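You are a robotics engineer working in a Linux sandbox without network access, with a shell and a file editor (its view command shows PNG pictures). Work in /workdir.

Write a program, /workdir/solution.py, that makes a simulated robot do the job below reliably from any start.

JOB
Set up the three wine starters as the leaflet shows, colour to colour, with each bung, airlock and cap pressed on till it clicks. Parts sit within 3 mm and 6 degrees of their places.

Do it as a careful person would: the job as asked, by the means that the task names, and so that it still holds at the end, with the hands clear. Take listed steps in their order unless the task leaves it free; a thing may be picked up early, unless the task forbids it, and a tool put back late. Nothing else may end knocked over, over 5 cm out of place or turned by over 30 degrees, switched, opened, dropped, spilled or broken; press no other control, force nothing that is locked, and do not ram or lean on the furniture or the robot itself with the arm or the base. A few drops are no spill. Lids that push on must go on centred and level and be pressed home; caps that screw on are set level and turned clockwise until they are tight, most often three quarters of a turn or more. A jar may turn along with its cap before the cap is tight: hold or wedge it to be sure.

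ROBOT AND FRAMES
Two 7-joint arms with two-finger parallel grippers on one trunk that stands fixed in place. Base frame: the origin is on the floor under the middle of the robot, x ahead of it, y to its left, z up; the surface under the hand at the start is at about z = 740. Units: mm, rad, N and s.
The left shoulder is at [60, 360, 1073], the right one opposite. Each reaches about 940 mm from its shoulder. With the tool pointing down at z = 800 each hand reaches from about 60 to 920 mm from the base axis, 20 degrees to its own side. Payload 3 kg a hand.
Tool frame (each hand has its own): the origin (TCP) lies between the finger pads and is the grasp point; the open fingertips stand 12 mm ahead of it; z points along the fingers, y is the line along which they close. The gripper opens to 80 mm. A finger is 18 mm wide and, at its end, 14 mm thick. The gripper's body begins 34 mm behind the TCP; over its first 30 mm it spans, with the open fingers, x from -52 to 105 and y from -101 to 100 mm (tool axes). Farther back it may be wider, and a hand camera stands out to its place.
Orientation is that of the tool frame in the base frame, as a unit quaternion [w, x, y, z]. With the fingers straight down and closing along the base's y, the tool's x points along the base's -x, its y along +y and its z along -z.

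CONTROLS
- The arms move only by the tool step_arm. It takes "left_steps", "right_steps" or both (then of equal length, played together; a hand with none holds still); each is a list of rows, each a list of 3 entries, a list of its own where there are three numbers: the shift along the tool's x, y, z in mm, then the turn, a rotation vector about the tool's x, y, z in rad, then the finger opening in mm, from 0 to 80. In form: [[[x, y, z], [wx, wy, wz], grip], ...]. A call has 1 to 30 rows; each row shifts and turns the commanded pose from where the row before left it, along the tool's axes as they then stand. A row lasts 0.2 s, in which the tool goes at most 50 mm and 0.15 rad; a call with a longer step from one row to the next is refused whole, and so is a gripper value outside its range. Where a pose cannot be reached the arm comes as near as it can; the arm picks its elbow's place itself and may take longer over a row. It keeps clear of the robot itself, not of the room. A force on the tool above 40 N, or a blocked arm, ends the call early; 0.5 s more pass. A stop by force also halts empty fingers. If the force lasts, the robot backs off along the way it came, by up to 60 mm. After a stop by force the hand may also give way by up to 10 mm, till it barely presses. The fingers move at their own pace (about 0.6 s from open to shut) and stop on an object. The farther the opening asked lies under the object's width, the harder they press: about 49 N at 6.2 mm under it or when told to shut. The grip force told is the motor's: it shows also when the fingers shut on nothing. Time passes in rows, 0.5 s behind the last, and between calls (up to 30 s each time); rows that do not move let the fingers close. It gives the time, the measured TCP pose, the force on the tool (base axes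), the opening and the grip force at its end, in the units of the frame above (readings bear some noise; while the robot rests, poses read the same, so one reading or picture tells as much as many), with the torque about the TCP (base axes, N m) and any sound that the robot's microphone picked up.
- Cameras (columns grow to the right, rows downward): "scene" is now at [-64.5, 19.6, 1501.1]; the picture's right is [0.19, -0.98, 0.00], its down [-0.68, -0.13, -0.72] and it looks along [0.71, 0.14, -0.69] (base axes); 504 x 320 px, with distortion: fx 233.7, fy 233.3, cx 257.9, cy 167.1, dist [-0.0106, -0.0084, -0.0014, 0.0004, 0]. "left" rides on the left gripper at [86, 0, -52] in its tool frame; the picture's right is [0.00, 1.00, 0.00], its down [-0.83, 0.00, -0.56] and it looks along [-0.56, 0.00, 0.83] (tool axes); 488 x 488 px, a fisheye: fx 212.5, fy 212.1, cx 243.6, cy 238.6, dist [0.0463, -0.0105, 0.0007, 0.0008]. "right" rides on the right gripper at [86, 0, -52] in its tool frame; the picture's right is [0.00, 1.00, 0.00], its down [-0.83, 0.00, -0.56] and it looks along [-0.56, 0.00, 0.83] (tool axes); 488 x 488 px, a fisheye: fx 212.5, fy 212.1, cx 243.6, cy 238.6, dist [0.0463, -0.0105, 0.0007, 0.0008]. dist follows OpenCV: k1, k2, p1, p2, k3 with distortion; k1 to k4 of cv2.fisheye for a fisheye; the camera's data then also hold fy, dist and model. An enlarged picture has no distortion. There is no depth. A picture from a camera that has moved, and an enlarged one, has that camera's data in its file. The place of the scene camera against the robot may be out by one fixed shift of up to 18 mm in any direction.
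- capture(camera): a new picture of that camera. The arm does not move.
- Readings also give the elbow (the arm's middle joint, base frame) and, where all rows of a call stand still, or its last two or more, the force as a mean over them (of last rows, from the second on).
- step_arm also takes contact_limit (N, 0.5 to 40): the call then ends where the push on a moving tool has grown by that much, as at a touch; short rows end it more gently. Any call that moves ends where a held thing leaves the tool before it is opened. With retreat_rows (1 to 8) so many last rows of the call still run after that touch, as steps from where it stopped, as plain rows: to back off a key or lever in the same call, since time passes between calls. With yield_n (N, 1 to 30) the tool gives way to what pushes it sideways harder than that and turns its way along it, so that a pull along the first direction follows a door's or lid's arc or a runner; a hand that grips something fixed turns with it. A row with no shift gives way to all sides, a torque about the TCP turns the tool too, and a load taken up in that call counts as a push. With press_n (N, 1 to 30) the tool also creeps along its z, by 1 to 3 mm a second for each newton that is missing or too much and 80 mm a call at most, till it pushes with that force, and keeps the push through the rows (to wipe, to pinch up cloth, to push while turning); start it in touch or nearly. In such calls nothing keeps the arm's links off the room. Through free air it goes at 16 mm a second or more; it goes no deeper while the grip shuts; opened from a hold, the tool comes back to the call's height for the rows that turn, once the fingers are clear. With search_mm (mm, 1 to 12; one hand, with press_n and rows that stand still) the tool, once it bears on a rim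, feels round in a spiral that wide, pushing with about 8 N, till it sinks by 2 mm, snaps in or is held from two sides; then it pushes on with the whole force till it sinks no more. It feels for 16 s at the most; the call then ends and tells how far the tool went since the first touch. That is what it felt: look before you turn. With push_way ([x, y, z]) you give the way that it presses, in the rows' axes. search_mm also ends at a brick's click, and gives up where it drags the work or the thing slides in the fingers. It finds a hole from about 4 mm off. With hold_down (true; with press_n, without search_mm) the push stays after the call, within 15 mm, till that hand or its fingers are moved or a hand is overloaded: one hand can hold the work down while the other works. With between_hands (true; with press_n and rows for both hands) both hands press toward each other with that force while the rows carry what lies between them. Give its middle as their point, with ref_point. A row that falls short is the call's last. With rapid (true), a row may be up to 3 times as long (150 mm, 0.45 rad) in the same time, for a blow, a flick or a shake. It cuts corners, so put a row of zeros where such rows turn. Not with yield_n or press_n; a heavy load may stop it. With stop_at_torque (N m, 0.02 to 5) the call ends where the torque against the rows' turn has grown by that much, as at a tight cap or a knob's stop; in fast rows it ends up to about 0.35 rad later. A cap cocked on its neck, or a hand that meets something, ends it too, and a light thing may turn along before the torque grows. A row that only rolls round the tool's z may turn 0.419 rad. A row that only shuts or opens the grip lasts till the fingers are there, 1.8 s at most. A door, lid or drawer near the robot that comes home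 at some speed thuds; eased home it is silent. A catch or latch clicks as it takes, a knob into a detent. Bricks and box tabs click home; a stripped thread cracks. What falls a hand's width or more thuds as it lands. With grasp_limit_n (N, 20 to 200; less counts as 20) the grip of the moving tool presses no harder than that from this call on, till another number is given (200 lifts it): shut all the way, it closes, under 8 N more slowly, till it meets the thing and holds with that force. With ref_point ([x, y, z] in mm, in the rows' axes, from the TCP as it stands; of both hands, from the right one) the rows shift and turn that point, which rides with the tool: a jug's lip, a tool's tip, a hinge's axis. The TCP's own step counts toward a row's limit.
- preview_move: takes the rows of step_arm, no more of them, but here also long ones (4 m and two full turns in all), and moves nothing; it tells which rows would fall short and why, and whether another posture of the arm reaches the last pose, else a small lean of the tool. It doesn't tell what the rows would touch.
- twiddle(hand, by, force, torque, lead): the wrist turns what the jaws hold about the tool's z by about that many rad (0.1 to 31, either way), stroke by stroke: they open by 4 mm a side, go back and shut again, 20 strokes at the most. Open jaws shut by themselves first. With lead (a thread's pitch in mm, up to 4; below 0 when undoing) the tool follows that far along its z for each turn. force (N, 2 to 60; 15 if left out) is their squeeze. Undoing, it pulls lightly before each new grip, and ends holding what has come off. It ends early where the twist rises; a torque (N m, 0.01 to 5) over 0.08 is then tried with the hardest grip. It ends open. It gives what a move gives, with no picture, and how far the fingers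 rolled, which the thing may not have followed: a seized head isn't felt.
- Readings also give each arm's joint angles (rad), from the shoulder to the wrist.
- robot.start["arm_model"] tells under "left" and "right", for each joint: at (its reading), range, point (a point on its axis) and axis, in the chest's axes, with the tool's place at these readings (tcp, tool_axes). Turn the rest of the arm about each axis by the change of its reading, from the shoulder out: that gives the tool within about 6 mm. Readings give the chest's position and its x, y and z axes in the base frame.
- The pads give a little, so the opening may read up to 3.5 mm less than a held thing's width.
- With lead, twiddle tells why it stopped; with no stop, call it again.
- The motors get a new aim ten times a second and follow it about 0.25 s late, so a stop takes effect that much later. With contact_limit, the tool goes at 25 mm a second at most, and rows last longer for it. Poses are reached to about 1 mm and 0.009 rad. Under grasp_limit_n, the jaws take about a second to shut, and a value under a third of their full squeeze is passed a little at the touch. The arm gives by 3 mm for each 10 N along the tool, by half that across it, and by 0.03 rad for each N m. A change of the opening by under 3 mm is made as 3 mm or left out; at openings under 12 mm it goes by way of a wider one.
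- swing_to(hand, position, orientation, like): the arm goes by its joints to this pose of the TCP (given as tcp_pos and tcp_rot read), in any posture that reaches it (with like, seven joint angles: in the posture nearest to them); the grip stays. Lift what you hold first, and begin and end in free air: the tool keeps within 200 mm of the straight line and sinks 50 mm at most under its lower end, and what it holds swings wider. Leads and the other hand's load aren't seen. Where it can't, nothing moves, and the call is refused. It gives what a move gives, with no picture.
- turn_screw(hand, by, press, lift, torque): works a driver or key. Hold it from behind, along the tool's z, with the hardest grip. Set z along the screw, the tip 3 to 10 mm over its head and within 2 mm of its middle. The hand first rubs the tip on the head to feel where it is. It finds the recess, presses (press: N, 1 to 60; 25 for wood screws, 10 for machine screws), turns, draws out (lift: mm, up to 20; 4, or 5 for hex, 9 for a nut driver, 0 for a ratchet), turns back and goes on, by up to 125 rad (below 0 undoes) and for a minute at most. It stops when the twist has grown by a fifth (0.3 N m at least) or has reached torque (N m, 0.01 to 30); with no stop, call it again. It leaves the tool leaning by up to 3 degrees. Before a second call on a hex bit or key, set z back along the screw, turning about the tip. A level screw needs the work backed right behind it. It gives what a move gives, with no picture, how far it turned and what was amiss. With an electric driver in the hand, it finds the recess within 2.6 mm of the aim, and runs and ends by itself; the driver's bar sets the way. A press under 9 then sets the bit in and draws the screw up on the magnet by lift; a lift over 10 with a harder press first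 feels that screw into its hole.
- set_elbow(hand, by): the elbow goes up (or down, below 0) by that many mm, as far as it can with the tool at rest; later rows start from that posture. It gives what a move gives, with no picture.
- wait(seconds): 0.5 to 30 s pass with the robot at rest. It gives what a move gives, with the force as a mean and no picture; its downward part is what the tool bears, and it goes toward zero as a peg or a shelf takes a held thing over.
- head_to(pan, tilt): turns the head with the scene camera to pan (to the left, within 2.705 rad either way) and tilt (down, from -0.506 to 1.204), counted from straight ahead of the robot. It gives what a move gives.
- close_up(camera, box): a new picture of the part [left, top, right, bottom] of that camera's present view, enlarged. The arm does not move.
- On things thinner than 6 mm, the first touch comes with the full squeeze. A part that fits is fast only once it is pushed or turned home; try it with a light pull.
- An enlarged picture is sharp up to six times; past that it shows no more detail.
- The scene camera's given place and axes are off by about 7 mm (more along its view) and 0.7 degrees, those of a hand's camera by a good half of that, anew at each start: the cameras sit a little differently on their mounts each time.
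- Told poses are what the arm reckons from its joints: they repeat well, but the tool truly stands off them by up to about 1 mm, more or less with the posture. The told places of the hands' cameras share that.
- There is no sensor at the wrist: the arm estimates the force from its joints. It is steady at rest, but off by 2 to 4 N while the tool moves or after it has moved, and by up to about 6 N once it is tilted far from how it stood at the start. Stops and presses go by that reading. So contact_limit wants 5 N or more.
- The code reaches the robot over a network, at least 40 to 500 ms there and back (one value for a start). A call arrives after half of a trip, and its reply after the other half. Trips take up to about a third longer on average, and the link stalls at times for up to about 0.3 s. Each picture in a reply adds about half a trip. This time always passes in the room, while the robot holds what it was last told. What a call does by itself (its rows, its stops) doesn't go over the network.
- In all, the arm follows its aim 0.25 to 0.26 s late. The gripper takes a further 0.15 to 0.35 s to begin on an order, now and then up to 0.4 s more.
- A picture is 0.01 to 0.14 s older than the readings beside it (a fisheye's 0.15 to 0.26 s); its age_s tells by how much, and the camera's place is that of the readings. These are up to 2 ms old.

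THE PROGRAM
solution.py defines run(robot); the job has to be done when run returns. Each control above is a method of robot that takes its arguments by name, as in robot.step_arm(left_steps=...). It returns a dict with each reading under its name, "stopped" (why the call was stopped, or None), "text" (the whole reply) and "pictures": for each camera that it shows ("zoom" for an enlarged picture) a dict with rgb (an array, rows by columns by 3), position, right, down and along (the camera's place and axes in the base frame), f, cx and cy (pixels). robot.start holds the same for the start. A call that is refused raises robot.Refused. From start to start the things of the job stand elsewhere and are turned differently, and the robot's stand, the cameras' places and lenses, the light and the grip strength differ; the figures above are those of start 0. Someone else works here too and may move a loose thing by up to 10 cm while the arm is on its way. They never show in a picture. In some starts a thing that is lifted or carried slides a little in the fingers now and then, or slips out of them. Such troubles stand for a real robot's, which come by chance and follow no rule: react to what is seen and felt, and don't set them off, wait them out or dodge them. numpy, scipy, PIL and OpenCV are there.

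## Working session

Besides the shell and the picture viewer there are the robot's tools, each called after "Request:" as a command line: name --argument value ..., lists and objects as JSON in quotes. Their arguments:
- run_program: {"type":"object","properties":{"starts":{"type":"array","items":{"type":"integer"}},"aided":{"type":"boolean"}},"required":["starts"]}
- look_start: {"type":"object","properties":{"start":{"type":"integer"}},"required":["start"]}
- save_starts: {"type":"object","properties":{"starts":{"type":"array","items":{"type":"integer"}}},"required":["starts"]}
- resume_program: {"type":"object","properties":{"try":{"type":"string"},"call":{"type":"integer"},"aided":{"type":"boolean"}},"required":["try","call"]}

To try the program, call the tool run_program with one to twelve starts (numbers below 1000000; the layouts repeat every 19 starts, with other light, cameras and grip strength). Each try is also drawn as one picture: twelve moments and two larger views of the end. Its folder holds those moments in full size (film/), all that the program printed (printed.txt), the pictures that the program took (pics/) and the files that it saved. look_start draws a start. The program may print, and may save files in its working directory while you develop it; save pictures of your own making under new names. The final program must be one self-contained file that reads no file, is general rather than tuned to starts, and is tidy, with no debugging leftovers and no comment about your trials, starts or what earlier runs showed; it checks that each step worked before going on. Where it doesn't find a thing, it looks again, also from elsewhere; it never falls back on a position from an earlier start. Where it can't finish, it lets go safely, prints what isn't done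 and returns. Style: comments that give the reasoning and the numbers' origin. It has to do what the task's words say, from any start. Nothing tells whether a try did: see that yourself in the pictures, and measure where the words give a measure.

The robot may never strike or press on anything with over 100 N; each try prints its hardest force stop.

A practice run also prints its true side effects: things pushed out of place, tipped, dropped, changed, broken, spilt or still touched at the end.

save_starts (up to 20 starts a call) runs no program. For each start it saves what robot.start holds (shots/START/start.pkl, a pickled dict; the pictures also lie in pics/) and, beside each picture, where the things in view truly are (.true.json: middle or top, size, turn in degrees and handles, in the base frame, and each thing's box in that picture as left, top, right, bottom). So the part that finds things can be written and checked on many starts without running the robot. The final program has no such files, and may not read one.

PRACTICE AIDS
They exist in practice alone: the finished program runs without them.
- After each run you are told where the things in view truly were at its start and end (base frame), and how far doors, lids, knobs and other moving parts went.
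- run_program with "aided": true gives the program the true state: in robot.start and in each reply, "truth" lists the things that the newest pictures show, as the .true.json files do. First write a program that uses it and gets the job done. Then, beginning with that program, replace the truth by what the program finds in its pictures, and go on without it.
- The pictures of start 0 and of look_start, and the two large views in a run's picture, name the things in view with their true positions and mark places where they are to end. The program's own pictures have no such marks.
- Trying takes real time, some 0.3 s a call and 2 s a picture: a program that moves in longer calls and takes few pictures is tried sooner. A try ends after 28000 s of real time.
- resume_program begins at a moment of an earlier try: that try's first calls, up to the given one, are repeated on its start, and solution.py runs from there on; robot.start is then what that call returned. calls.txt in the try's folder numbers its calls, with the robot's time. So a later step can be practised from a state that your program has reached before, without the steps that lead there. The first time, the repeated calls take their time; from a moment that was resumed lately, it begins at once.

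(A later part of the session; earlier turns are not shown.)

```bash
cd /workdir; ls; wc -l src/*.py dev/*.py; cat src/a_things.py
```

```text
dev
mk.sh
mkr.py
mont.py
pics
runs
shots
solution.py
src
start0
truth.py
   334 src/a_things.py
   538 src/b_vision.py
   244 src/c_plan.py
   162 src/d_arm.py
   332 src/e_job.py
    74 dev/base.py
    23 dev/e1.py
    33 dev/e2.py
    48 dev/e3.py
    21 dev/e4.py
     8 dev/io_.py
    20 dev/m1.py
    36 dev/m2.py
     6 dev/m3.py
    10 dev/m4.py
    15 dev/m5.py
    40 dev/rs.py
   118 dev/shim.py
    20 dev/sv.py
    11 dev/t1.py
    16 dev/t2.py
    24 dev/t_cal.py
    10 dev/t_inv.py
     9 dev/t_j.py
    15 dev/t_l.py
    10 dev/t_m.py
    13 dev/t_p.py
    18 dev/t_p2.py
    15 dev/t_p3.py
    29 dev/t_plan.py
    16 dev/t_plan2.py
    14 dev/t_s.py
     6 dev/t_w.py
    88 dev/vis0.py
    22 dev/world.py
  2398 total
"""Sets up the three wine starters as the leaflet shows.

The leaflet's order is: bottles into the rings of the warming block, bungs into the
bottles, airlocks into the bungs, caps onto the airlocks, all colour to colour, and
last the thermometer into the block's steel pocket.

All parts are solids of revolution. They are found and measured by fitting their
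known outlines to the pictures of the hand cameras, whose mounts are calibrated
first on the block's three rings. Every part is looked at just before it is taken,
and again in the fingers, together with its place, just before it goes in.

Units are mm, rad and N. Part sizes were measured in enlarged pictures.
"""
from contextlib import suppress
from dataclasses import dataclass
from itertools import permutations

import cv2
import numpy as np
from scipy.ndimage import gaussian_filter1d
from scipy.spatial.transform import Rotation

COLOURS = ("red", "yellow", "blue")
UP = np.array([0.0, 0.0, 1.0])
TABLE = 740.0                            # height of the table top, from the job's description
WORK_AREA = (200.0, 980.0, 800.0)        # least x, greatest x, greatest |y| that a hand can get near


class Trouble(Exception):
    """A step did not work."""


# ----------------------------------------------------------------------------- geometry

def norm(v):
    return np.linalg.norm(v, axis=-1)


def unit(v):
    v = np.asarray(v, float)
    return v / np.maximum(norm(v), 1e-9)[..., None]


def rot(vector):
    return Rotation.from_rotvec(vector).as_matrix()


def rotvec(matrix):
    return Rotation.from_matrix(matrix).as_rotvec()


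def wrap(angle):
    return (angle + np.pi) % (2 * np.pi) - np.pi


def frame(yaw, lean=0.0):
    """Axes whose z leans from the vertical towards the compass direction yaw."""
    return Rotation.from_euler("ZY", np.stack(np.broadcast_arrays(yaw, lean), -1)).as_matrix()


def tool_axes(yaw, tilt=0.0):
    """Tool axes with the fingers down, turned by yaw and tilted about the line along which they close.

    A tilt below 0 lowers the camera's side; at yaw 0 the fingers then point ahead.
    """
    return frame(yaw, np.pi + np.asarray(tilt))


def at_height(point, z):
    return np.array([point[0], point[1], z])


def in_work_area(points):
    x, y = points[..., 0], points[..., 1]
    return (x > WORK_AREA[0]) & (x < WORK_AREA[1]) & (np.abs(y) < WORK_AREA[2])


# ----------------------------------------------------------------------------- the things

# What a surface looks like: the part's own colour, something else, maybe coloured
# (wine, or colour behind glass), bare steel, clear glass. Glass has no outline but dims other things.
COLOURED, PLAIN, UNSURE, STEEL, GLASS = range(5)


@dataclass(eq=False)
class Kind:
    """A kind of part. Heights count along its axis, from its lower end as it is fitted."""
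    name: str
    profile: list            # (radius, height, look of the strip that ends here)
    hull: list               # (radius, from, to): cylinders for the hand to keep clear of
    found_at: float = 0.0    # height over the table at which it waits
    seat: float = 0.0        # height over the table when it is home
    entry: float = 0.0       # how far it goes into its place
    bands: tuple = ()        # (from, to, diameter): where the pads may lie
    leans: tuple = ()        # angles from upright in which it can rest on the table

    def __post_init__(self):
        pairs = list(zip(self.profile, self.profile[1:]))
        self.strips = np.array([[*a[:2], *b[:2]] for a, b in pairs], float)
        self.looks = np.array([b[2] for _, b in pairs])
        self.height = max(top for _, _, top in self.hull)
        self.radius = max(radius for radius, _, _ in self.hull)
        self.bulk = np.mean(max(self.hull)[1:])      # height of the middle of its thickest piece
        self.rims = np.array(sorted({p[:2] for p in self.profile if p[0] > 0}), float)

    def rest_height(self, lean):
        """Height of the lower end over the surface on which the part rests."""
        return float(np.max(self.rims[:, 0] * np.sin(lean) - self.rims[:, 1] * np.cos(lean)))


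RING = Kind(
    "ring",
    [(35, 0), (35, 15.5, COLOURED), (32.2, 15.5, COLOURED), (29.2, 12.5, COLOURED), (29.2, 0, COLOURED),
     (0, 0, PLAIN)],
    hull=[(35, 0, 16)], found_at=24)
POCKET = Kind(
    "pocket",
    [(9, 0), (9, 36, STEEL), (5.3, 36, STEEL), (3, 33.5, STEEL), (3, 0, PLAIN)],
    hull=[(9, 0, 36)], found_at=24)
BOTTLE = Kind(
    "bottle",
    [(0, 0), (26.5, 0, UNSURE), (26.5, 26, UNSURE), (28.4, 26, COLOURED), (28.4, 30, COLOURED),
     (28.4, 53, PLAIN), (28.4, 62, COLOURED), (26.5, 62, UNSURE), (26.5, 70, UNSURE), (25, 73, PLAIN),
     (0, 73, PLAIN), (27.5, 73, GLASS), (26, 84, GLASS), (16.5, 98, GLASS), (16.5, 120, GLASS), (0, 120, GLASS)],
    hull=[(28.5, 0, 85), (23, 85, 95), (16.5, 95, 120)],
    seat=24, entry=16, bands=[(99, 120, 32)], leans=(0.0,))
BUNG = Kind(
    "bung",
    [(4.3, 0), (8, 0, COLOURED), (11.5, 9, COLOURED), (11.5, 14, COLOURED), (17, 14, COLOURED),
     (17.7, 14.7, COLOURED), (17.7, 26, COLOURED), (16.7, 27, COLOURED), (5.5, 27, COLOURED),
     (4.3, 25.5, COLOURED), (4.3, 0, UNSURE)],
    hull=[(11.5, 0, 14), (17.7, 14, 27)],
    found_at=26, seat=130, entry=14, bands=[(14, 27, 36)], leans=(0.0, 1.1, np.pi / 2, np.pi))
AIRLOCK = Kind(
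    "airlock",
    [(0, 0), (2.2, 0, COLOURED), (4, 6, COLOURED), (4, 20, COLOURED), (9, 20, COLOURED), (15, 26, COLOURED),
     (15, 36, COLOURED), (13, 36, UNSURE), (13, 58, PLAIN), (0, 58, PLAIN), (15, 58, GLASS), (15, 78, GLASS),
     (0, 78, GLASS)],
    hull=[(4, 0, 20), (15, 20, 78)],
    found_at=20, seat=137, entry=20, bands=[(46, 78, 30)], leans=(np.pi / 2, np.pi))
CAP = Kind(
    "cap",
    [(0, 11), (15.5, 11, COLOURED), (15.5, 0, COLOURED), (18.5, 0, COLOURED), (18.5, 14.5, COLOURED),
     (17, 16, COLOURED), (0, 16, COLOURED)],
    hull=[(18.5, 0, 16)],
    seat=204, entry=11, bands=[(0, 16, 37)], leans=(0.0, np.pi / 2, np.pi))
THERMOMETER = Kind(
    "thermometer",
    [(0, 0), (1, 0, STEEL), (2.4, 4, STEEL), (2.4, 34, STEEL), (16, 34, STEEL), (18, 36, STEEL),
     (18, 48, STEEL), (0, 48, STEEL)],
    hull=[(2.5, 0, 34), (18, 34, 48)],
    seat=26, entry=34, bands=[(34, 48, 36), (4, 33, 5)], leans=(1.15, 1.66, np.pi))
STACK = (BOTTLE, BUNG, AIRLOCK, CAP)
CLICKING = (BUNG, AIRLOCK, CAP)


class Body:
    """A part at a place: p is its lower end, the third column of R its axis."""

    def __init__(self, kind, colour, p, R=None):
        self.kind, self.colour = kind, colour
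        self.p = np.array(p, float)
        self.R = np.eye(3) if R is None else R
        self.stretch = np.ones(3)      # along the columns of R, for rubber in a grip

    def __str__(self):
        return f"{self.colour} {self.kind.name}" if self.colour else self.kind.name

    @property
    def axis(self):
        return self.R[:, 2]

    @property
    def lean(self):
        return float(np.arccos(np.clip(self.axis[2], -1, 1)))

    @property
    def yaw(self):
        """The compass direction in which it leans."""
        return float(np.arctan2(-self.R[0, 1], self.R[1, 1]) if np.sin(self.lean) < 0.1 else
                     np.arctan2(self.axis[1], self.axis[0]))

    @property
    def middle(self):
        return self.point(self.kind.height / 2)

    @property
    def size(self):
        """Radius of a ball about the middle that holds the part."""
        return np.hypot(self.kind.radius, self.kind.height / 2)

    def point(self, height):
        return self.p + height * self.axis

    def copy(self):
        return Body(self.kind, self.colour, self.p, self.R)

    def to_world(self, points):
        return points * self.stretch @ self.R.T + self.p

    def to_own(self, points):
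        return (points - self.p) @ self.R / self.stretch

    def pieces(self):
        """Points on the rims of each cylinder of the hull."""
        a = np.linspace(0, 2 * np.pi, 24, endpoint=False)
        return [self.to_world(np.vstack([np.c_[r * np.cos(a), r * np.sin(a), np.full(24, z)] for z in ends]))
                for r, *ends in self.kind.hull]

    def skin(self):
        return np.vstack(self.pieces())

    def hit(self, eye, rays, glass=True):
        """For each ray: the distance to the first strip that it meets, and that strip's number."""
        r0, z0, r1, z1 = self.kind.strips[glass | (self.kind.looks != GLASS)].T[:, :, None]
        (ox, oy, oz), (dx, dy, dz) = self.to_own(eye), self.to_own(self.p + rays).T
        A, B, C = dx * dx + dy * dy, dx * ox + dy * oy, ox * ox + oy * oy     # radius^2 = A t^2 + 2 B t + C
        flat = z0 == z1
        slope = (r1 - r0) / np.where(flat, 1, z1 - z0)
        r_eye = r0 + slope * (oz - z0)
        a, b, c = A - (slope * dz) ** 2, B - slope * r_eye * dz, C - r_eye ** 2
        first = np.full(a.shape, np.inf)
        with np.errstate(all="ignore"):
            root = np.sqrt(b * b - a * c)
            for t in ((-b - root) / a, (-b + root) / a):
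                z = oz + t * dz
                first = np.where(~flat & (t > 0) & (t < first) & ((z - z0) * (z - z1) <= 0), t, first)
            t = (z0 - oz) / dz
            r = np.sqrt(A * t * t + 2 * B * t + C)
            first = np.where(flat & (t > 0) & ((r - r0) * (r - r1) <= 0), t, first)
        return first.min(0), first.argmin(0)


class Box:
    """A box about its middle; it hides things and is in the hand's way."""
    colour = None

    def __init__(self, middle, half, R=None):
        self.middle, self.half = np.array(middle, float), np.array(half, float)
        self.R = np.eye(3) if R is None else R
        self.size = norm(self.half)

    def placed(self, p, R):
        return Box(p + R @ self.middle, self.half, R @ self.R)

    def skin(self, spacing):
        """Points on the faces, about spacing apart."""
        grid = np.stack(np.meshgrid(*[np.linspace(-1, 1, int(np.ceil(2 * h / spacing)) + 1) for h in self.half]), -1)
        grid = grid.reshape(-1, 3)
        return (grid[np.abs(grid).max(1) == 1] * self.half) @ self.R.T + self.middle

    def pieces(self):
        """The corners of slices of the box, thin enough to follow its lean in steps of 5 mm."""
        count = 1 + int(2 * self.half[2] * norm(self.R[:2, 2]) / 5)
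        cuts = np.linspace(-1, 1, count + 1)
        return [np.array([(x, y, z) for x in (-1, 1) for y in (-1, 1) for z in ends]) * self.half @ self.R.T
                + self.middle for ends in zip(cuts, cuts[1:])]

    def hit(self, eye, rays, glass=True):
        o, d = (eye - self.middle) @ self.R, rays @ self.R
        with np.errstate(all="ignore"):
            t0, t1 = (-self.half - o) / d, (self.half - o) / d
        near, far = np.minimum(t0, t1).max(-1), np.maximum(t0, t1).min(-1)
        return np.where((near < far) & (near > 0), near, np.inf), None


class WarmingBlock:
    """The block with its rings and pocket. Its x runs from the red ring to the blue one."""
    PITCH = 85.0
    POCKET_AT = np.array([146.0, -15.0, 0.0])      # from the yellow ring
    PLATE = Box((20, 0, -12), (149, 48, 12))

    def __init__(self, p, yaw):
        self.rings = {c: Body(RING, c, p) for c in COLOURS}
        self.pocket = Body(POCKET, None, p)
        self.place(p, yaw)

    def place(self, p, yaw):
        """p is the middle of the yellow ring's floor."""
        self.p, self.yaw, R = np.array(p, float), yaw, frame(yaw)
        for step, ring in zip((-1, 0, 1), self.rings.values()):
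            ring.p, ring.R = self.p + step * self.PITCH * R[:, 0], R
        self.pocket.p, self.pocket.R = self.p + R @ self.POCKET_AT, R
        self.plate = self.PLATE.placed(self.p, R)

    def things(self):
        return [self.plate, self.pocket, *self.rings.values()]


ROWS_APART = 55.0      # the draining block's row of bungs from its row of airlocks


def draining_block(bungs, airlocks):
    """The draining block, from the two rows that stand in it, which are centred 26 mm off its middle."""
    rows = [np.array([b.p[:2] for b in row]) for row in (bungs, airlocks)]
    along = np.linalg.svd(np.vstack([row - row.mean(0) for row in rows]))[2][0]
    apart = rows[1].mean(0) - rows[0].mean(0)
    along = along * np.sign(along[0] * apart[1] - along[1] * apart[0])
    middle = np.vstack(rows).mean(0) + 26 * along
    return Box((*middle, TABLE + 20), (100, 50, 20), frame(np.arctan2(along[1], along[0])))


LEAFLET_WIDTH, LEAFLET_LENGTH, LEAFLET_LEAN = 420.0, 297.0, 0.47      # an A3 card that leans back


def leaflet(foot, yaw):
    """The leaflet as a slab behind its face; foot is the middle of its lower edge, yaw the way to its back."""
    slab = Box((20, 0, LEAFLET_LENGTH / 2), (20, LEAFLET_WIDTH / 2, LEAFLET_LENGTH / 2))
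    return slab.placed(at_height(foot, TABLE), frame(yaw, LEAFLET_LEAN))


# The gripper in the tool frame: the sizes given for it, split into boxes as it shows in pictures.
PALM = Box((0, 0, -68), (22, 103, 34))
BACK_BOX = Box((-37, 0, -65), (16, 19, 21))
CAMERA_BOX = Box((89.5, 0, -66), (13, 14, 13), frame(0.0, -0.597))
CAMERA_STALK = Box((50, 0, -80), (33, 8, 8), frame(0.0, -0.38))
WRIST = Body(Kind("wrist", [], hull=[(46, -215, -160), (46, -160, -105)]), None, (0, 0, 0))
WRIST_KNOBS = [Box((-60, side * 60, -122), (18, 18, 18)) for side in (-1, 1)]
HAND_POINTS = np.vstack([WRIST.skin()] + [box.skin(12) for box in (PALM, BACK_BOX, CAMERA_BOX, CAMERA_STALK,
                                                                   *WRIST_KNOBS)])


def finger_boxes(opening):
    """Each finger: its pad, and the part that slants outward from there to the palm."""
    boxes = []
    for side in (-1, 1):
        boxes.append(Box((0, side * (opening / 2 + 7), 2), (9, 7, 10)))
        boxes.append(Box((0, side * (opening / 2 + 15.5), -19), (10.5, 7, 14), rot([side * 0.5, 0, 0])))
    return boxes


FINGER_POINTS = np.vstack([box.skin(9) for box in finger_boxes(0.1)])
```

```bash
cd /workdir; cat src/b_vision.py
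```

```text
# ----------------------------------------------------------------------------- pictures

TABLE_RGB = np.array([180.0, 168.0, 140.0])      # the table's wood in neutral light


def camera_pose(picture):
    axes = np.array([picture["right"], picture["down"], picture["along"]]).T
    return np.array(picture["position"], float), Rotation.from_matrix(axes).as_matrix()


class View:
    """A hand camera's picture with its geometry."""

    def __init__(self, picture, gain, mount, hand_pose, opening):
        self.told = camera_pose(picture)
        self.f = np.array([picture["f"], picture.get("fy", picture["f"])])
        self.centre = np.array([picture["cx"], picture["cy"]])
        self.lens = [*picture["dist"][::-1], 1] if picture.get("model") == "fisheye" else None
        self.rgb = cv2.GaussianBlur(picture["rgb"].astype(np.float32), (0, 0), 0.7) * np.float32(gain)
        self.shape = np.array(self.rgb.shape[1::-1])
        self.hand = [box.placed(*hand_pose) for box in (PALM, *finger_boxes(opening))]
        self.masks = {}
        self.remount(mount)

    def remount(self, mount):
        """mount: the shift and turn from the camera's told place to its true one, in its own axes."""
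        self.eye, self.R = self.told[0] + self.told[1] @ mount[:3], self.told[1] @ rot(mount[3:])

    def project(self, points):
        q = (points - self.eye) @ self.R
        if self.lens is None:
            return q[..., :2] / np.maximum(q[..., 2:], 1e-3) * self.f + self.centre
        r = np.maximum(np.hypot(q[..., 0], q[..., 1]), 1e-9)
        angle = np.arctan2(r, q[..., 2])
        return q[..., :2] * (angle * np.polyval(self.lens, angle ** 2) / r)[..., None] * self.f + self.centre

    def rays(self, pixels):
        xy = (pixels - self.centre) / self.f
        if self.lens is None:
            return unit(np.concatenate([xy, np.ones_like(xy[..., :1])], -1)) @ self.R.T
        angle = r = np.maximum(norm(xy), 1e-9)[..., None]
        for _ in range(5):
            angle = r / np.polyval(self.lens, angle ** 2)
        return np.concatenate([xy / r * np.sin(angle), np.cos(angle)], -1) @ self.R.T

    def on_plane(self, pixels, z):
        rays = self.rays(pixels)
        return self.eye + rays * ((z - self.eye[2]) / np.minimum(rays[..., 2], -1e-3))[..., None]

    def shows(self, pixels):
        """Which pixels lie in the picture, and for a fisheye within its circle."""
        inside = ((pixels > 3) & (pixels < self.shape - 4)).all(-1)
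        return inside if self.lens is None else inside & (norm(pixels - self.shape / 2) < self.shape[0] / 2 - 5)

    def pixel_size(self, point):
        """How many mm one pixel covers at that point."""
        offset = point - self.eye
        side = unit(np.cross(offset, self.R[:, 1]))
        return 1 / max(norm(self.project(point + side) - self.project(point)), 1e-3)

    def sample(self, pixels, image=None):
        """The picture, or an image of its size, at an array of rows by columns of pixel places."""
        pixels = pixels.astype(np.float32)
        return cv2.remap(self.rgb if image is None else image, pixels[..., 0], pixels[..., 1],
                         cv2.INTER_LINEAR, borderMode=cv2.BORDER_REPLICATE)

    def mask(self, colour):
        if colour not in self.masks:
            self.masks[colour] = chroma(self.rgb, colour)[1]
        return self.masks[colour]

    def cast(self, pixels, things, own=None):
        """For each pixel: the distance to the first of things or of the hand, its number, and the strip met.

        The glass of the thing called own is left out.
        """
        rays = self.rays(pixels)
        distance, which, strip = np.full(len(rays), np.inf), np.full(len(rays), -1), np.full(len(rays), -1)
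        for number, thing in enumerate([*things, *self.hand]):
            offset = thing.middle - self.eye
            near = np.flatnonzero(offset @ offset - (rays @ offset) ** 2 < thing.size ** 2)
            if len(near):
                d, s = thing.hit(self.eye, rays[near], glass=thing is not own)
                closer = d < distance[near]
                distance[near[closer]], which[near[closer]] = d[closer], number
                strip[near[closer]] = -1 if s is None else s[closer]
        return distance, which, strip

    def may_be_coloured(self, pixels, things, colour, own=None):
        """Where one of things shows that colour, or may."""
        _, which, strip = self.cast(pixels, things, own)
        out = np.zeros(len(pixels), bool)
        for number, thing in enumerate(things):
            if thing.colour == colour:
                out |= (which == number) & np.isin(thing.kind.looks[strip * (which == number)], (COLOURED, UNSURE))
        return out


def chroma(rgb, colour):
    """How much of a colour there is: in grey levels, for placing edges, and as a share from 0 to 1.

    The painted parts reach 0.7 to 0.9 of their brightest channel. The table reaches about 0.1 in
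    red and 0.25 in yellow, more in its shadows, so yellow needs the higher threshold.
    """
    r, g, b = rgb[..., 0], rgb[..., 1], rgb[..., 2]
    if colour == "red":
        level, low = r - np.maximum(g, b), 0.22
    elif colour == "blue":
        level, low = np.minimum(b - r, 1.6 * (b - g)), 0.17
    else:
        level, low = np.minimum(r, 1.25 * g) - b - 2 * np.maximum(0.65 * r - g, 0), 0.42
    return level, np.clip((level / (rgb.max(-1) + 8) - low) / 0.25, 0, 1)


def table_grid(spacing):
    x, y = np.meshgrid(np.arange(WORK_AREA[0], WORK_AREA[1], spacing),
                       np.arange(-WORK_AREA[2], WORK_AREA[2], spacing), indexing="ij")
    return np.stack([x, y, np.full(x.shape, TABLE)], -1)


def white_balance(view):
    """Channel gains that give the table, which fills most of the view below the camera, its usual tint."""
    grid = table_grid(10)
    pixels = view.project(grid)
    below = view.shows(pixels) & (norm(grid[..., :2] - view.eye[:2] - [80, 0]) < 250)
    gain = TABLE_RGB / np.median(view.sample(pixels)[below], 0)
    return gain / gain.mean()


# ----------------------------------------------------------------------------- measuring by edges

def outline(body, view, others):
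    """Points of the body at which the picture must show an edge, with the edge's normal in the picture.

    For a painted part these are the borders of its colour, with the normal pointing out of it.
    """
    kind, spacing = body.kind, max(1.5, 2 * view.pixel_size(body.middle))
    points, tangents = [], []
    for r, z in kind.rims:
        a = np.linspace(0, 2 * np.pi, max(8, int(2 * np.pi * r / spacing)), endpoint=False)
        points.append(np.c_[r * np.cos(a), r * np.sin(a), np.full(len(a), z)])
        tangents.append(np.c_[-np.sin(a), np.cos(a), np.zeros(len(a))])
    eye = body.to_own(view.eye)
    for r0, z0, r1, z1 in kind.strips[np.abs(kind.strips[:, 3] - kind.strips[:, 1]) > 2]:
        cosine = (r0 + (r1 - r0) / (z1 - z0) * (eye[2] - z0)) / max(np.hypot(*eye[:2]), 1e-6)
        count = max(1, int(abs(z1 - z0) / spacing))
        for side in (-1, 1) if abs(cosine) < 1 else ():      # the two lines along which the sight grazes the strip
            a = np.arctan2(eye[1], eye[0]) + side * np.arccos(cosine)
            start, end = (np.array([r * np.cos(a), r * np.sin(a), z]) for r, z in ((r0, z0), (r1, z1)))
            points.append(start + (np.arange(count)[:, None] + 0.5) / count * (end - start))
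            tangents.append(np.tile(unit(end - start), (count, 1)))
    points, tangents = body.to_world(np.vstack(points)), body.to_world(np.vstack(tangents)) - body.p
    pixels = view.project(points)
    along = unit(view.project(points + 0.05 * tangents) - pixels)
    normals = np.c_[-along[:, 1], along[:, 0]]
    keep = view.shows(pixels)
    points, pixels, normals = points[keep], pixels[keep], normals[keep]

    things = [body, *others]
    (d0, w0, s0), (d1, w1, s1) = (view.cast(pixels + side * 0.03 * normals, things, body) for side in (-1, 1))
    s0, s1 = np.where(w0 == 0, s0, -1), np.where(w1 == 0, s1, -1)
    if body.colour is None:
        keep = (s0 != s1) & (np.minimum(d0, d1) > norm(points - view.eye) - 3)
    else:
        in0, in1 = ((s >= 0) & (kind.looks[s] == COLOURED) for s in (s0, s1))
        normals[in1] *= -1
        keep = in0 != in1
        keep[keep] = ~view.may_be_coloured(pixels[keep] + 0.5 * normals[keep], things, body.colour, body)
    return points[keep], normals[keep]


def find_edges(view, points, normals, colour, reach):
    """Looks for each edge along its normal, reach pixels either way. Gives its pixel and whether it was there."""
    pixels, rows = view.project(points), np.arange(len(points))
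    half = int(2 * reach) + 6
    steps = np.arange(-half, half + 1) / 2
    line = pixels[:, None] + steps[None, :, None] * normals[:, None]
    sideways = (normals @ [[0, 1], [-1, 0]])[:, None]
    rgb = np.mean([view.sample(line + k * sideways) for k in (-1, 0, 1)], 0)
    steps = steps[6:-6]
    if colour is None:
        # Steel mirrors its surroundings, so any step will do, and the nearest clear one is taken.
        slope = norm(gaussian_filter1d(np.log(rgb + 20), 1.5, axis=1, order=1))[:, 6:-6]
        peak = (slope >= np.roll(slope, 1, 1)) & (slope >= np.roll(slope, -1, 1))
        score, least = peak * np.tanh(slope / 0.02) * np.exp(-(steps / reach) ** 2), 0.15
    else:
        level, share = chroma(rgb, colour)
        slope = -gaussian_filter1d(level, 1.5, axis=1, order=1)[:, 6:-6]
        drop = share[:, :-12] - share[:, 12:]
        score, least = slope * drop * (drop > 0.35), 0.5
    best = np.clip(score.argmax(1), 1, len(steps) - 2)
    a, b, c = (slope[rows, best + k] for k in (-1, 0, 1))
    offset = steps[best] + np.clip(0.25 * (a - c) / np.minimum(a - 2 * b + c, -1e-9), -0.5, 0.5)
    return pixels + offset[:, None] * normals, score[rows, best] > least


def refine(apply, sigma, bodies, views, scene, reaches):
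    """Fits the numbers x, from which apply(x) places the bodies or mounts the cameras, to the edges seen.

    sigma is how far each number is expected to stray from 0; reaches are the mm searched in each round.
    Gives the share of the expected edge points that were found in place, and the number expected.
    """
    sigma = np.asarray(sigma, float)
    x = np.zeros(len(sigma))
    for reach in reaches:
        apply(x)
        marks, expected = [], 0
        for view in views:
            for body in bodies:
                points, normals = outline(body, view, [t for t in (*bodies, *scene) if t is not body])
                if len(points):
                    mm = view.pixel_size(body.middle)
                    seen, ok = find_edges(view, points, normals, body.colour, max(reach / mm, 2))
                    marks.append((view, body, body.to_own(points[ok]), normals[ok], seen[ok], mm))
                    expected += len(points)
        if sum(len(mark[2]) for mark in marks) < 12:
            apply(np.zeros(len(sigma)))
            return 0.0, expected

        def misses(numbers):
            apply(numbers)
            return np.concatenate([((v.project(b.to_world(local)) - seen) * normals).sum(1) * mm
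                                   for v, b, local, normals, seen, mm in marks])

        # A miss counts less and less beyond a pixel, or beyond a quarter of the reach while that is wide.
        scale = np.concatenate([np.full(len(mark[2]), max(mark[5], reach / 4, 0.3)) for mark in marks])
        miss = misses(x)
        slopes = np.array([(misses(x + 0.01 * step) - miss) * 100 for step in np.diag(sigma)]).T
        change = np.zeros(len(x))
        for _ in range(6):
            weight = 1 / (1 + ((miss + slopes @ change) / scale) ** 2) / np.maximum(2 * scale, 0.8) ** 2
            change = -np.linalg.solve(slopes.T * weight @ slopes + np.eye(len(x)),
                                      slopes.T * weight @ miss + x / sigma)
        x = x + change * sigma
    return float((np.abs(misses(x)) < 2 * scale).sum() / expected), expected


def fit(bodies, views, scene, shift, turn=(0, 0, 0), axes=np.eye(3), pivot=None, reaches=(7, 4, 2, 1.2)):
    """Moves the bodies together onto their edges.

    shift and turn tell how far they may have moved along and about axes, at the pivot; 0 holds them there.
    """
    before = [body.copy() for body in bodies]
    pivot = bodies[0].middle if pivot is None else pivot
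    sigma = np.r_[shift, turn]

    def apply(x):
        move = np.zeros(6)
        move[sigma > 0] = x
        R = rot(axes @ move[3:])
        for body, old in zip(bodies, before):
            body.p, body.R = pivot + R @ (old.p - pivot) + axes @ move[:3], R @ old.R

    return refine(apply, sigma[sigma > 0], bodies, views, scene, reaches)


def fit_resting(body, views, scene, reaches=(7, 4, 2, 1.2)):
    """Fits a part that rests on something: it may have slid and, if it lies, turned and rocked a little."""
    lying = np.sin(body.lean) > 0.1
    result = fit([body], views, scene, (5, 5, 0), (0, 0.03 * lying, 0.1 * lying), frame(body.yaw),
                 body.point(body.kind.bulk), reaches)
    body.R = frame(body.yaw, body.lean)
    return result


def fit_block(block, views, scene, shift=8.0, calibrate=False):
    """Fits the warming block to its rings; with calibrate, also the mount of the camera that took the views."""
    p, yaw, mount = block.p, block.yaw, np.zeros(6)
    sigma = [shift, shift, shift / 150]
    if calibrate:
        # The mount is told to about 4 mm and 0.4 degrees, the arm's place in each view to under 1 mm.
        sigma += [3.0] * 3 + [0.006] * 3 + [0.05] * (3 * len(views))

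    def apply(x):
        block.place(p + [x[0], x[1], 0], yaw + x[2])
        if calibrate:
            mount[:] = x[3:9]
            for view, slack in zip(views, x[9:].reshape(-1, 3)):
                view.remount(mount + np.r_[slack, 0, 0, 0])

    rings = list(block.rings.values())
    scene = [thing for thing in scene if thing not in rings and thing is not block.plate]
    share, count = refine(apply, sigma, rings, views, scene, (shift, shift, 4, 2, 1.2))
    return share, count, mount


# ----------------------------------------------------------------------------- finding painted things

def stencil(body, view, scene):
    """How the body should show: a grid of pixels round it, 1 where coloured, and where that can be judged."""
    skin = view.project(body.skin())
    margin = 5 / view.pixel_size(body.middle) + 1
    low, high = skin.min(0) - margin, skin.max(0) + margin
    step = max(1.0, (high - low).max() / 36)
    grid = np.stack(np.meshgrid(np.arange(low[0], high[0], step), np.arange(low[1], high[1], step)), -1)
    pixels = grid.reshape(-1, 2)
    distance, strip = body.hit(view.eye, view.rays(pixels), glass=False)
    looks = np.where(np.isfinite(distance), body.kind.looks[strip], PLAIN)
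    hidden = view.cast(pixels, scene)[0] < np.minimum(distance, norm(body.middle - view.eye))
    judged = view.shows(pixels) & (looks != UNSURE) & ~hidden & ~view.may_be_coloured(pixels, scene, body.colour)
    return grid, step, (looks == COLOURED).reshape(grid.shape[:2]), judged.reshape(grid.shape[:2])


def overlap(body, view, scene, slide=0.0):
    """Common over joint area of the colour expected and the colour seen, or None if too little can be judged.

    With slide, the body is first moved by up to that many mm, at its height, to where it matches best.
    """
    pixel = view.project(body.middle)
    if not view.shows(pixel):
        return None
    grid, step, coloured, judged = stencil(body, view, scene)
    inner = np.float32(coloured & judged)
    if inner.sum() < max(8, 0.45 * coloured.sum()):
        return None
    pad = int(np.ceil(slide / view.pixel_size(body.middle) / step))
    rows, columns = (np.arange(-pad, n + pad) * step for n in grid.shape[:2])
    seen = view.sample(grid[0, 0] + np.stack(np.meshgrid(columns, rows), -1), view.mask(body.colour))
    common = cv2.matchTemplate(seen, inner, cv2.TM_CCORR)
    score = common / (inner.sum() + cv2.matchTemplate(seen, np.float32(judged), cv2.TM_CCORR) - common)
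    row, column = np.unravel_index(score.argmax(), score.shape)
    if pad:
        moved = pixel + step * (np.array([column, row]) - pad)
        body.p = body.p + view.on_plane(moved, body.middle[2]) - body.middle
    return float(score[row, column])


def agreement(body, views, scene):
    """The mean overlap in the better half of the views; the others may have unknown things in the way."""
    scores = sorted((s for s in (overlap(body, view, scene) for view in views) if s is not None), reverse=True)
    return float(np.sum(scores[:(len(scores) + 1) // 2 + 1]) / max((len(scores) + 1) // 2 + 1, 1)
                 if len(scores) > 2 else 0.85 * np.mean(scores or [0]))


def blobs(view, colour):
    """Middles of the patches of a colour, as pixels."""
    _, _, stats, middles = cv2.connectedComponentsWithStats(np.uint8(view.mask(colour) > 0.5))
    return middles[1:][(stats[1:, cv2.CC_STAT_AREA] >= 8) & view.shows(middles[1:])]


def candidates(template, views, scene):
    """Places where the template, moved at its height, fits a patch of its colour, as (agreement, body), best first."""
    found = []
    for view in views:
        for pixel in blobs(view, template.colour):
            body = template.copy()
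            body.p = body.p + view.on_plane(pixel, body.middle[2]) - body.middle
            if not in_work_area(body.p) or any(norm(body.p - other.p) < 10 for _, other in found):
                continue
            overlap(body, view, scene, slide=body.size)
            if (overlap(body, view, scene, slide=8) or 0) > 0.2:
                if all(norm(body.p - other.p) > 5 for _, other in found):
                    found.append((agreement(body, views, scene), body))
    return sorted(found, key=lambda pair: -pair[0])


def find_block(views):
    """The warming block, from three rings in a row, or None."""
    rings = [candidates(Body(RING, c, (0, 0, TABLE + RING.found_at)), views, [])[:4] for c in COLOURS]
    best = (0.0, None)
    for first, second in ((0, 2), (0, 1), (1, 2)):      # any two rings tell where the third must be
        for _, a in rings[first]:
            for _, b in rings[second]:
                step = (b.p - a.p) / (second - first)
                if abs(norm(step) - WarmingBlock.PITCH) < 12:
                    block = WarmingBlock(a.p + (1 - first) * step, np.arctan2(step[1], step[0]))
                    score = np.mean([agreement(ring, views, []) for ring in block.rings.values()])
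                    best = max(best, (score, block), key=lambda pair: pair[0])
    return best[1] if best[0] > 0.25 else None


def find_airlocks(bungs, views, scene):
    """The airlocks. Their collars hardly show from afar, but each stands beside a bung, all on one side of the row."""
    along = unit(max((a.p - b.p for a in bungs for b in bungs), key=norm))
    rows = []
    for side in (-1, 1):
        holes = [at_height(bung.p + side * ROWS_APART * np.cross(UP, along), TABLE + AIRLOCK.found_at) for bung in bungs]
        scores = {(c, n): agreement(Body(AIRLOCK, c, holes[n]), views, scene) for c in COLOURS for n in range(3)}
        for order in permutations(range(3)):
            rows.append((sum(scores[pair] for pair in zip(COLOURS, order)),
                         [Body(AIRLOCK, c, holes[n]) for c, n in zip(COLOURS, order)]))
    score, airlocks = max(rows, key=lambda row: row[0])
    return airlocks if score > 0.3 else None


# ----------------------------------------------------------------------------- finding paper and steel

CELL = 3.0      # mm, of the maps of the table


def blur(image, sigma):
    return cv2.GaussianBlur(np.float32(image), (0, 0), sigma)


def table_map(views, scene, height, feature):
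    """The mean over the views of feature(rgb, clear) on a level plane; near views count more.

    clear is 1 where nothing known is in the way.
    """
    grid, total, weight = table_grid(CELL) + height * UP, 0, 0.1
    for view in views:
        free = np.ones(view.rgb.shape[:2], np.uint8)
        for piece in (piece for thing in scene for piece in thing.pieces()):
            if ((piece - view.eye) @ view.R[:, 2] > 0).all():
                hull = cv2.convexHull(np.int32(view.project(piece) + 0.5))
                cv2.fillConvexPoly(free, hull, 0)
                cv2.polylines(free, [hull], True, 0, 5)
        pixels = view.project(grid)
        hand = np.uint8(view.cast(pixels.reshape(-1, 2), [])[1] >= 0).reshape(grid.shape[:2])
        clear = np.float32(view.shows(pixels) * view.sample(pixels, free) * (1 - cv2.dilate(hand, np.ones((7, 7)))))
        near = clear * (300 / norm(grid - view.eye)) ** 3
        total, weight = total + near * feature(view.sample(pixels), clear), weight + near
    return np.float32(total / weight)


def tints(rgb):
    return np.log((rgb + 5) / (TABLE_RGB + 5))


def greyness(rgb):
    """0 for the table's wood, about 0.15 for white paper and less for steel, which mirrors the wood."""
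    return tints(rgb) @ [-0.5, -0.5, 1]


def steeliness(rgb, clear):
    """High for a small patch that is greyer than the wood round it and has edges in all directions,
    which the table's joints and the shadows of larger things have not."""
    def mean(image, sigma):
        return blur(image * clear, sigma) / (blur(clear, sigma) + 1e-3)

    dx, dy = np.gradient(mean(tints(rgb).mean(-1), 0.8))
    xx, xy, yy = mean(dx * dx, 3), mean(dx * dy, 3), mean(dy * dy, 3)
    corner = np.sqrt(np.maximum((xx + yy) / 2 - np.hypot((xx - yy) / 2, xy), 0))
    grey = greyness(rgb)
    return np.minimum(corner, 0.05) + 0.6 * np.clip(mean(grey, 3) - mean(grey, 12), -0.05, 0.05)


def find_leaflet(views, scene, beyond):
    """The leaflet, from its lower edge: a line as long as it is wide, with wood in front and paper behind."""
    grey = table_map(views, scene, 0, lambda rgb, _: np.clip(greyness(rgb), -0.05, 0.2))
    grid, best = table_grid(CELL), (0.0, None)
    back, aside = np.meshgrid(np.arange(-55, 56) * CELL, np.arange(-105, 106) * CELL, indexing="ij")
    for yaw in np.radians(np.arange(-30, 31, 1.0)):
        u, v = back * np.cos(yaw) + aside * np.sin(yaw), np.abs(aside * np.cos(yaw) - back * np.sin(yaw))
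        # The edge has to end where the leaflet does, unlike the table's own far edge.
        kernel = np.sign(u) * (np.abs(u) < 12) * np.where(v < LEAFLET_WIDTH / 2, 1, -1 * (v < LEAFLET_WIDTH / 2 + 90))
        step = cv2.filter2D(grey, -1, np.float32(kernel), borderType=cv2.BORDER_REPLICATE) * (grid[..., 0] > beyond)
        step = step / (12 * LEAFLET_WIDTH / CELL ** 2)
        if step.max() > best[0]:
            best = step.max(), leaflet(grid.reshape(-1, 3)[step.argmax()], yaw)
    return best[1] if best[0] > 0.03 else None


def find_table(views, scene):
    """Which cells of the map lie at least 45 mm inside the table's edges."""
    def not_wood(rgb, clear):
        tint = tints(rgb)
        return (np.ptp(tint, axis=-1) > 0.11) | (tint.mean(-1) < np.median(tint[clear > 0]) - 0.5)

    odd = table_map(views, scene, 0, not_wood)
    wood = cv2.morphologyEx(np.uint8(blur(odd, 2) < 0.45), cv2.MORPH_CLOSE, np.ones((25, 25)))
    _, labels, stats, _ = cv2.connectedComponentsWithStats(cv2.erode(wood, np.ones((31, 31)), borderValue=0))
    return labels == 1 + stats[1:, cv2.CC_STAT_AREA].argmax()


def likeliest_spot(part, views, scene, table, tried):
    """The spot on the table, away from those tried, that looks most like the part and is not explained otherwise."""
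    if part.colour is None:
        score = blur(table_map(views, scene, 16, steeliness), 2)
    else:      # the blocks hide nothing that lies on them
        scene = [thing for thing in scene if thing.colour == part.colour or thing.middle[2] > TABLE + 50]
        score = blur(table_map(views, scene, 50 if part.kind is BOTTLE else 20,
                               lambda rgb, _: chroma(rgb, part.colour)[1]), 6)
    grid = table_grid(CELL)
    for spot in tried:
        score[norm(grid[..., :2] - spot[:2]) < 22] = 0
    return grid.reshape(-1, 3)[(score * table).argmax()]


def edge_field(view, colour):
    """Which way the edges of a picture run, as the cosine and sine of twice the angle, fading where they are faint."""
    if colour is None:
        image, faint = np.log(view.rgb + 20), 0.015
    else:
        image, faint = np.maximum(chroma(view.rgb, colour)[0] / (view.rgb.max(-1) + 8), 0)[..., None], 0.02
    dy, dx = np.gradient(blur(image, 1.0).reshape(image.shape), axis=(0, 1))
    xx, xy, yy = (dx * dx).sum(-1), (dx * dy).sum(-1), (dy * dy).sum(-1)
    return np.float32(np.stack([xx - yy, 2 * xy], -1) / (xx + yy + faint ** 2)[..., None])


def edge_match(body, views, fields, scene, shifts):
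    """For each shift of the body: how well the edges seen run along its outline, from 0 (by chance) to 1."""
    total, count = np.zeros(len(shifts)), 40      # an outline that is mostly hidden should not score
    for view, field in zip(views, fields):
        points, normals = outline(body, view, scene)
        if len(points):
            points, (x, y) = points[::len(points) // 120 + 1], normals[::len(points) // 120 + 1].T
            moves = view.project(body.middle + shifts) - view.project(body.middle)
            seen = view.sample(view.project(points) + moves[:, None], field)
            total, count = total + seen[..., 0] @ (x * x - y * y) + seen[..., 1] @ (2 * x * y), count + len(points)
    return total / count


def is_there(body, views, scene):
    """Whether the body's outline shows where it should; steel's is the fainter one."""
    match = edge_match(body, views, [edge_field(view, body.colour) for view in views], scene, np.zeros((1, 3)))[0]
    return match > 0.25


def is_gone(body, views, scene):
    """Whether the body does not show although the greater part of its outline is in plain sight."""
    seen, whole = (sum(len(outline(body, view, things)[0]) for view in views) for things in (scene, []))
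    return seen > 0.6 * whole and not is_there(body, views, scene)


def recognise(part, spot, views, scene):
    """The part near a spot, in whichever way fits best: as it waits, or lying on the surface there."""
    kind = part.kind
    fields = [edge_field(view, part.colour) for view in views]
    wide = [blur(field, 1.0 / view.pixel_size(spot)) for view, field in zip(views, fields)]
    shifts = np.array([(x, y, 0) for x in range(-30, 31, 2) for y in range(-30, 31, 2)], float)
    poses = [(lean, spot[2] + kind.rest_height(lean)) for lean in kind.leans]
    if kind.found_at:
        poses.append((0.0, TABLE + kind.found_at))
    guesses = []
    for lean, z in poses:
        for yaw in np.radians(np.arange(0, 360, 10)) if np.sin(lean) > 0.1 else [0.0]:
            body = Body(kind, part.colour, at_height(spot, z), frame(yaw, lean))
            body.p[:2] -= kind.bulk * body.axis[:2]
            scores = edge_match(body, views, wide, scene, shifts)
            body.p += shifts[scores.argmax()]
            guesses.append((scores.max(), body))
    best = [body for _, body in sorted(guesses, key=lambda pair: -pair[0])[:5]]
    for body in best:
        fit_resting(body, views, scene, reaches=(3, 2, 1.2, 1.2))
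    return max(best, key=lambda body: edge_match(body, views, fields, scene, np.zeros((1, 3)))[0])
```

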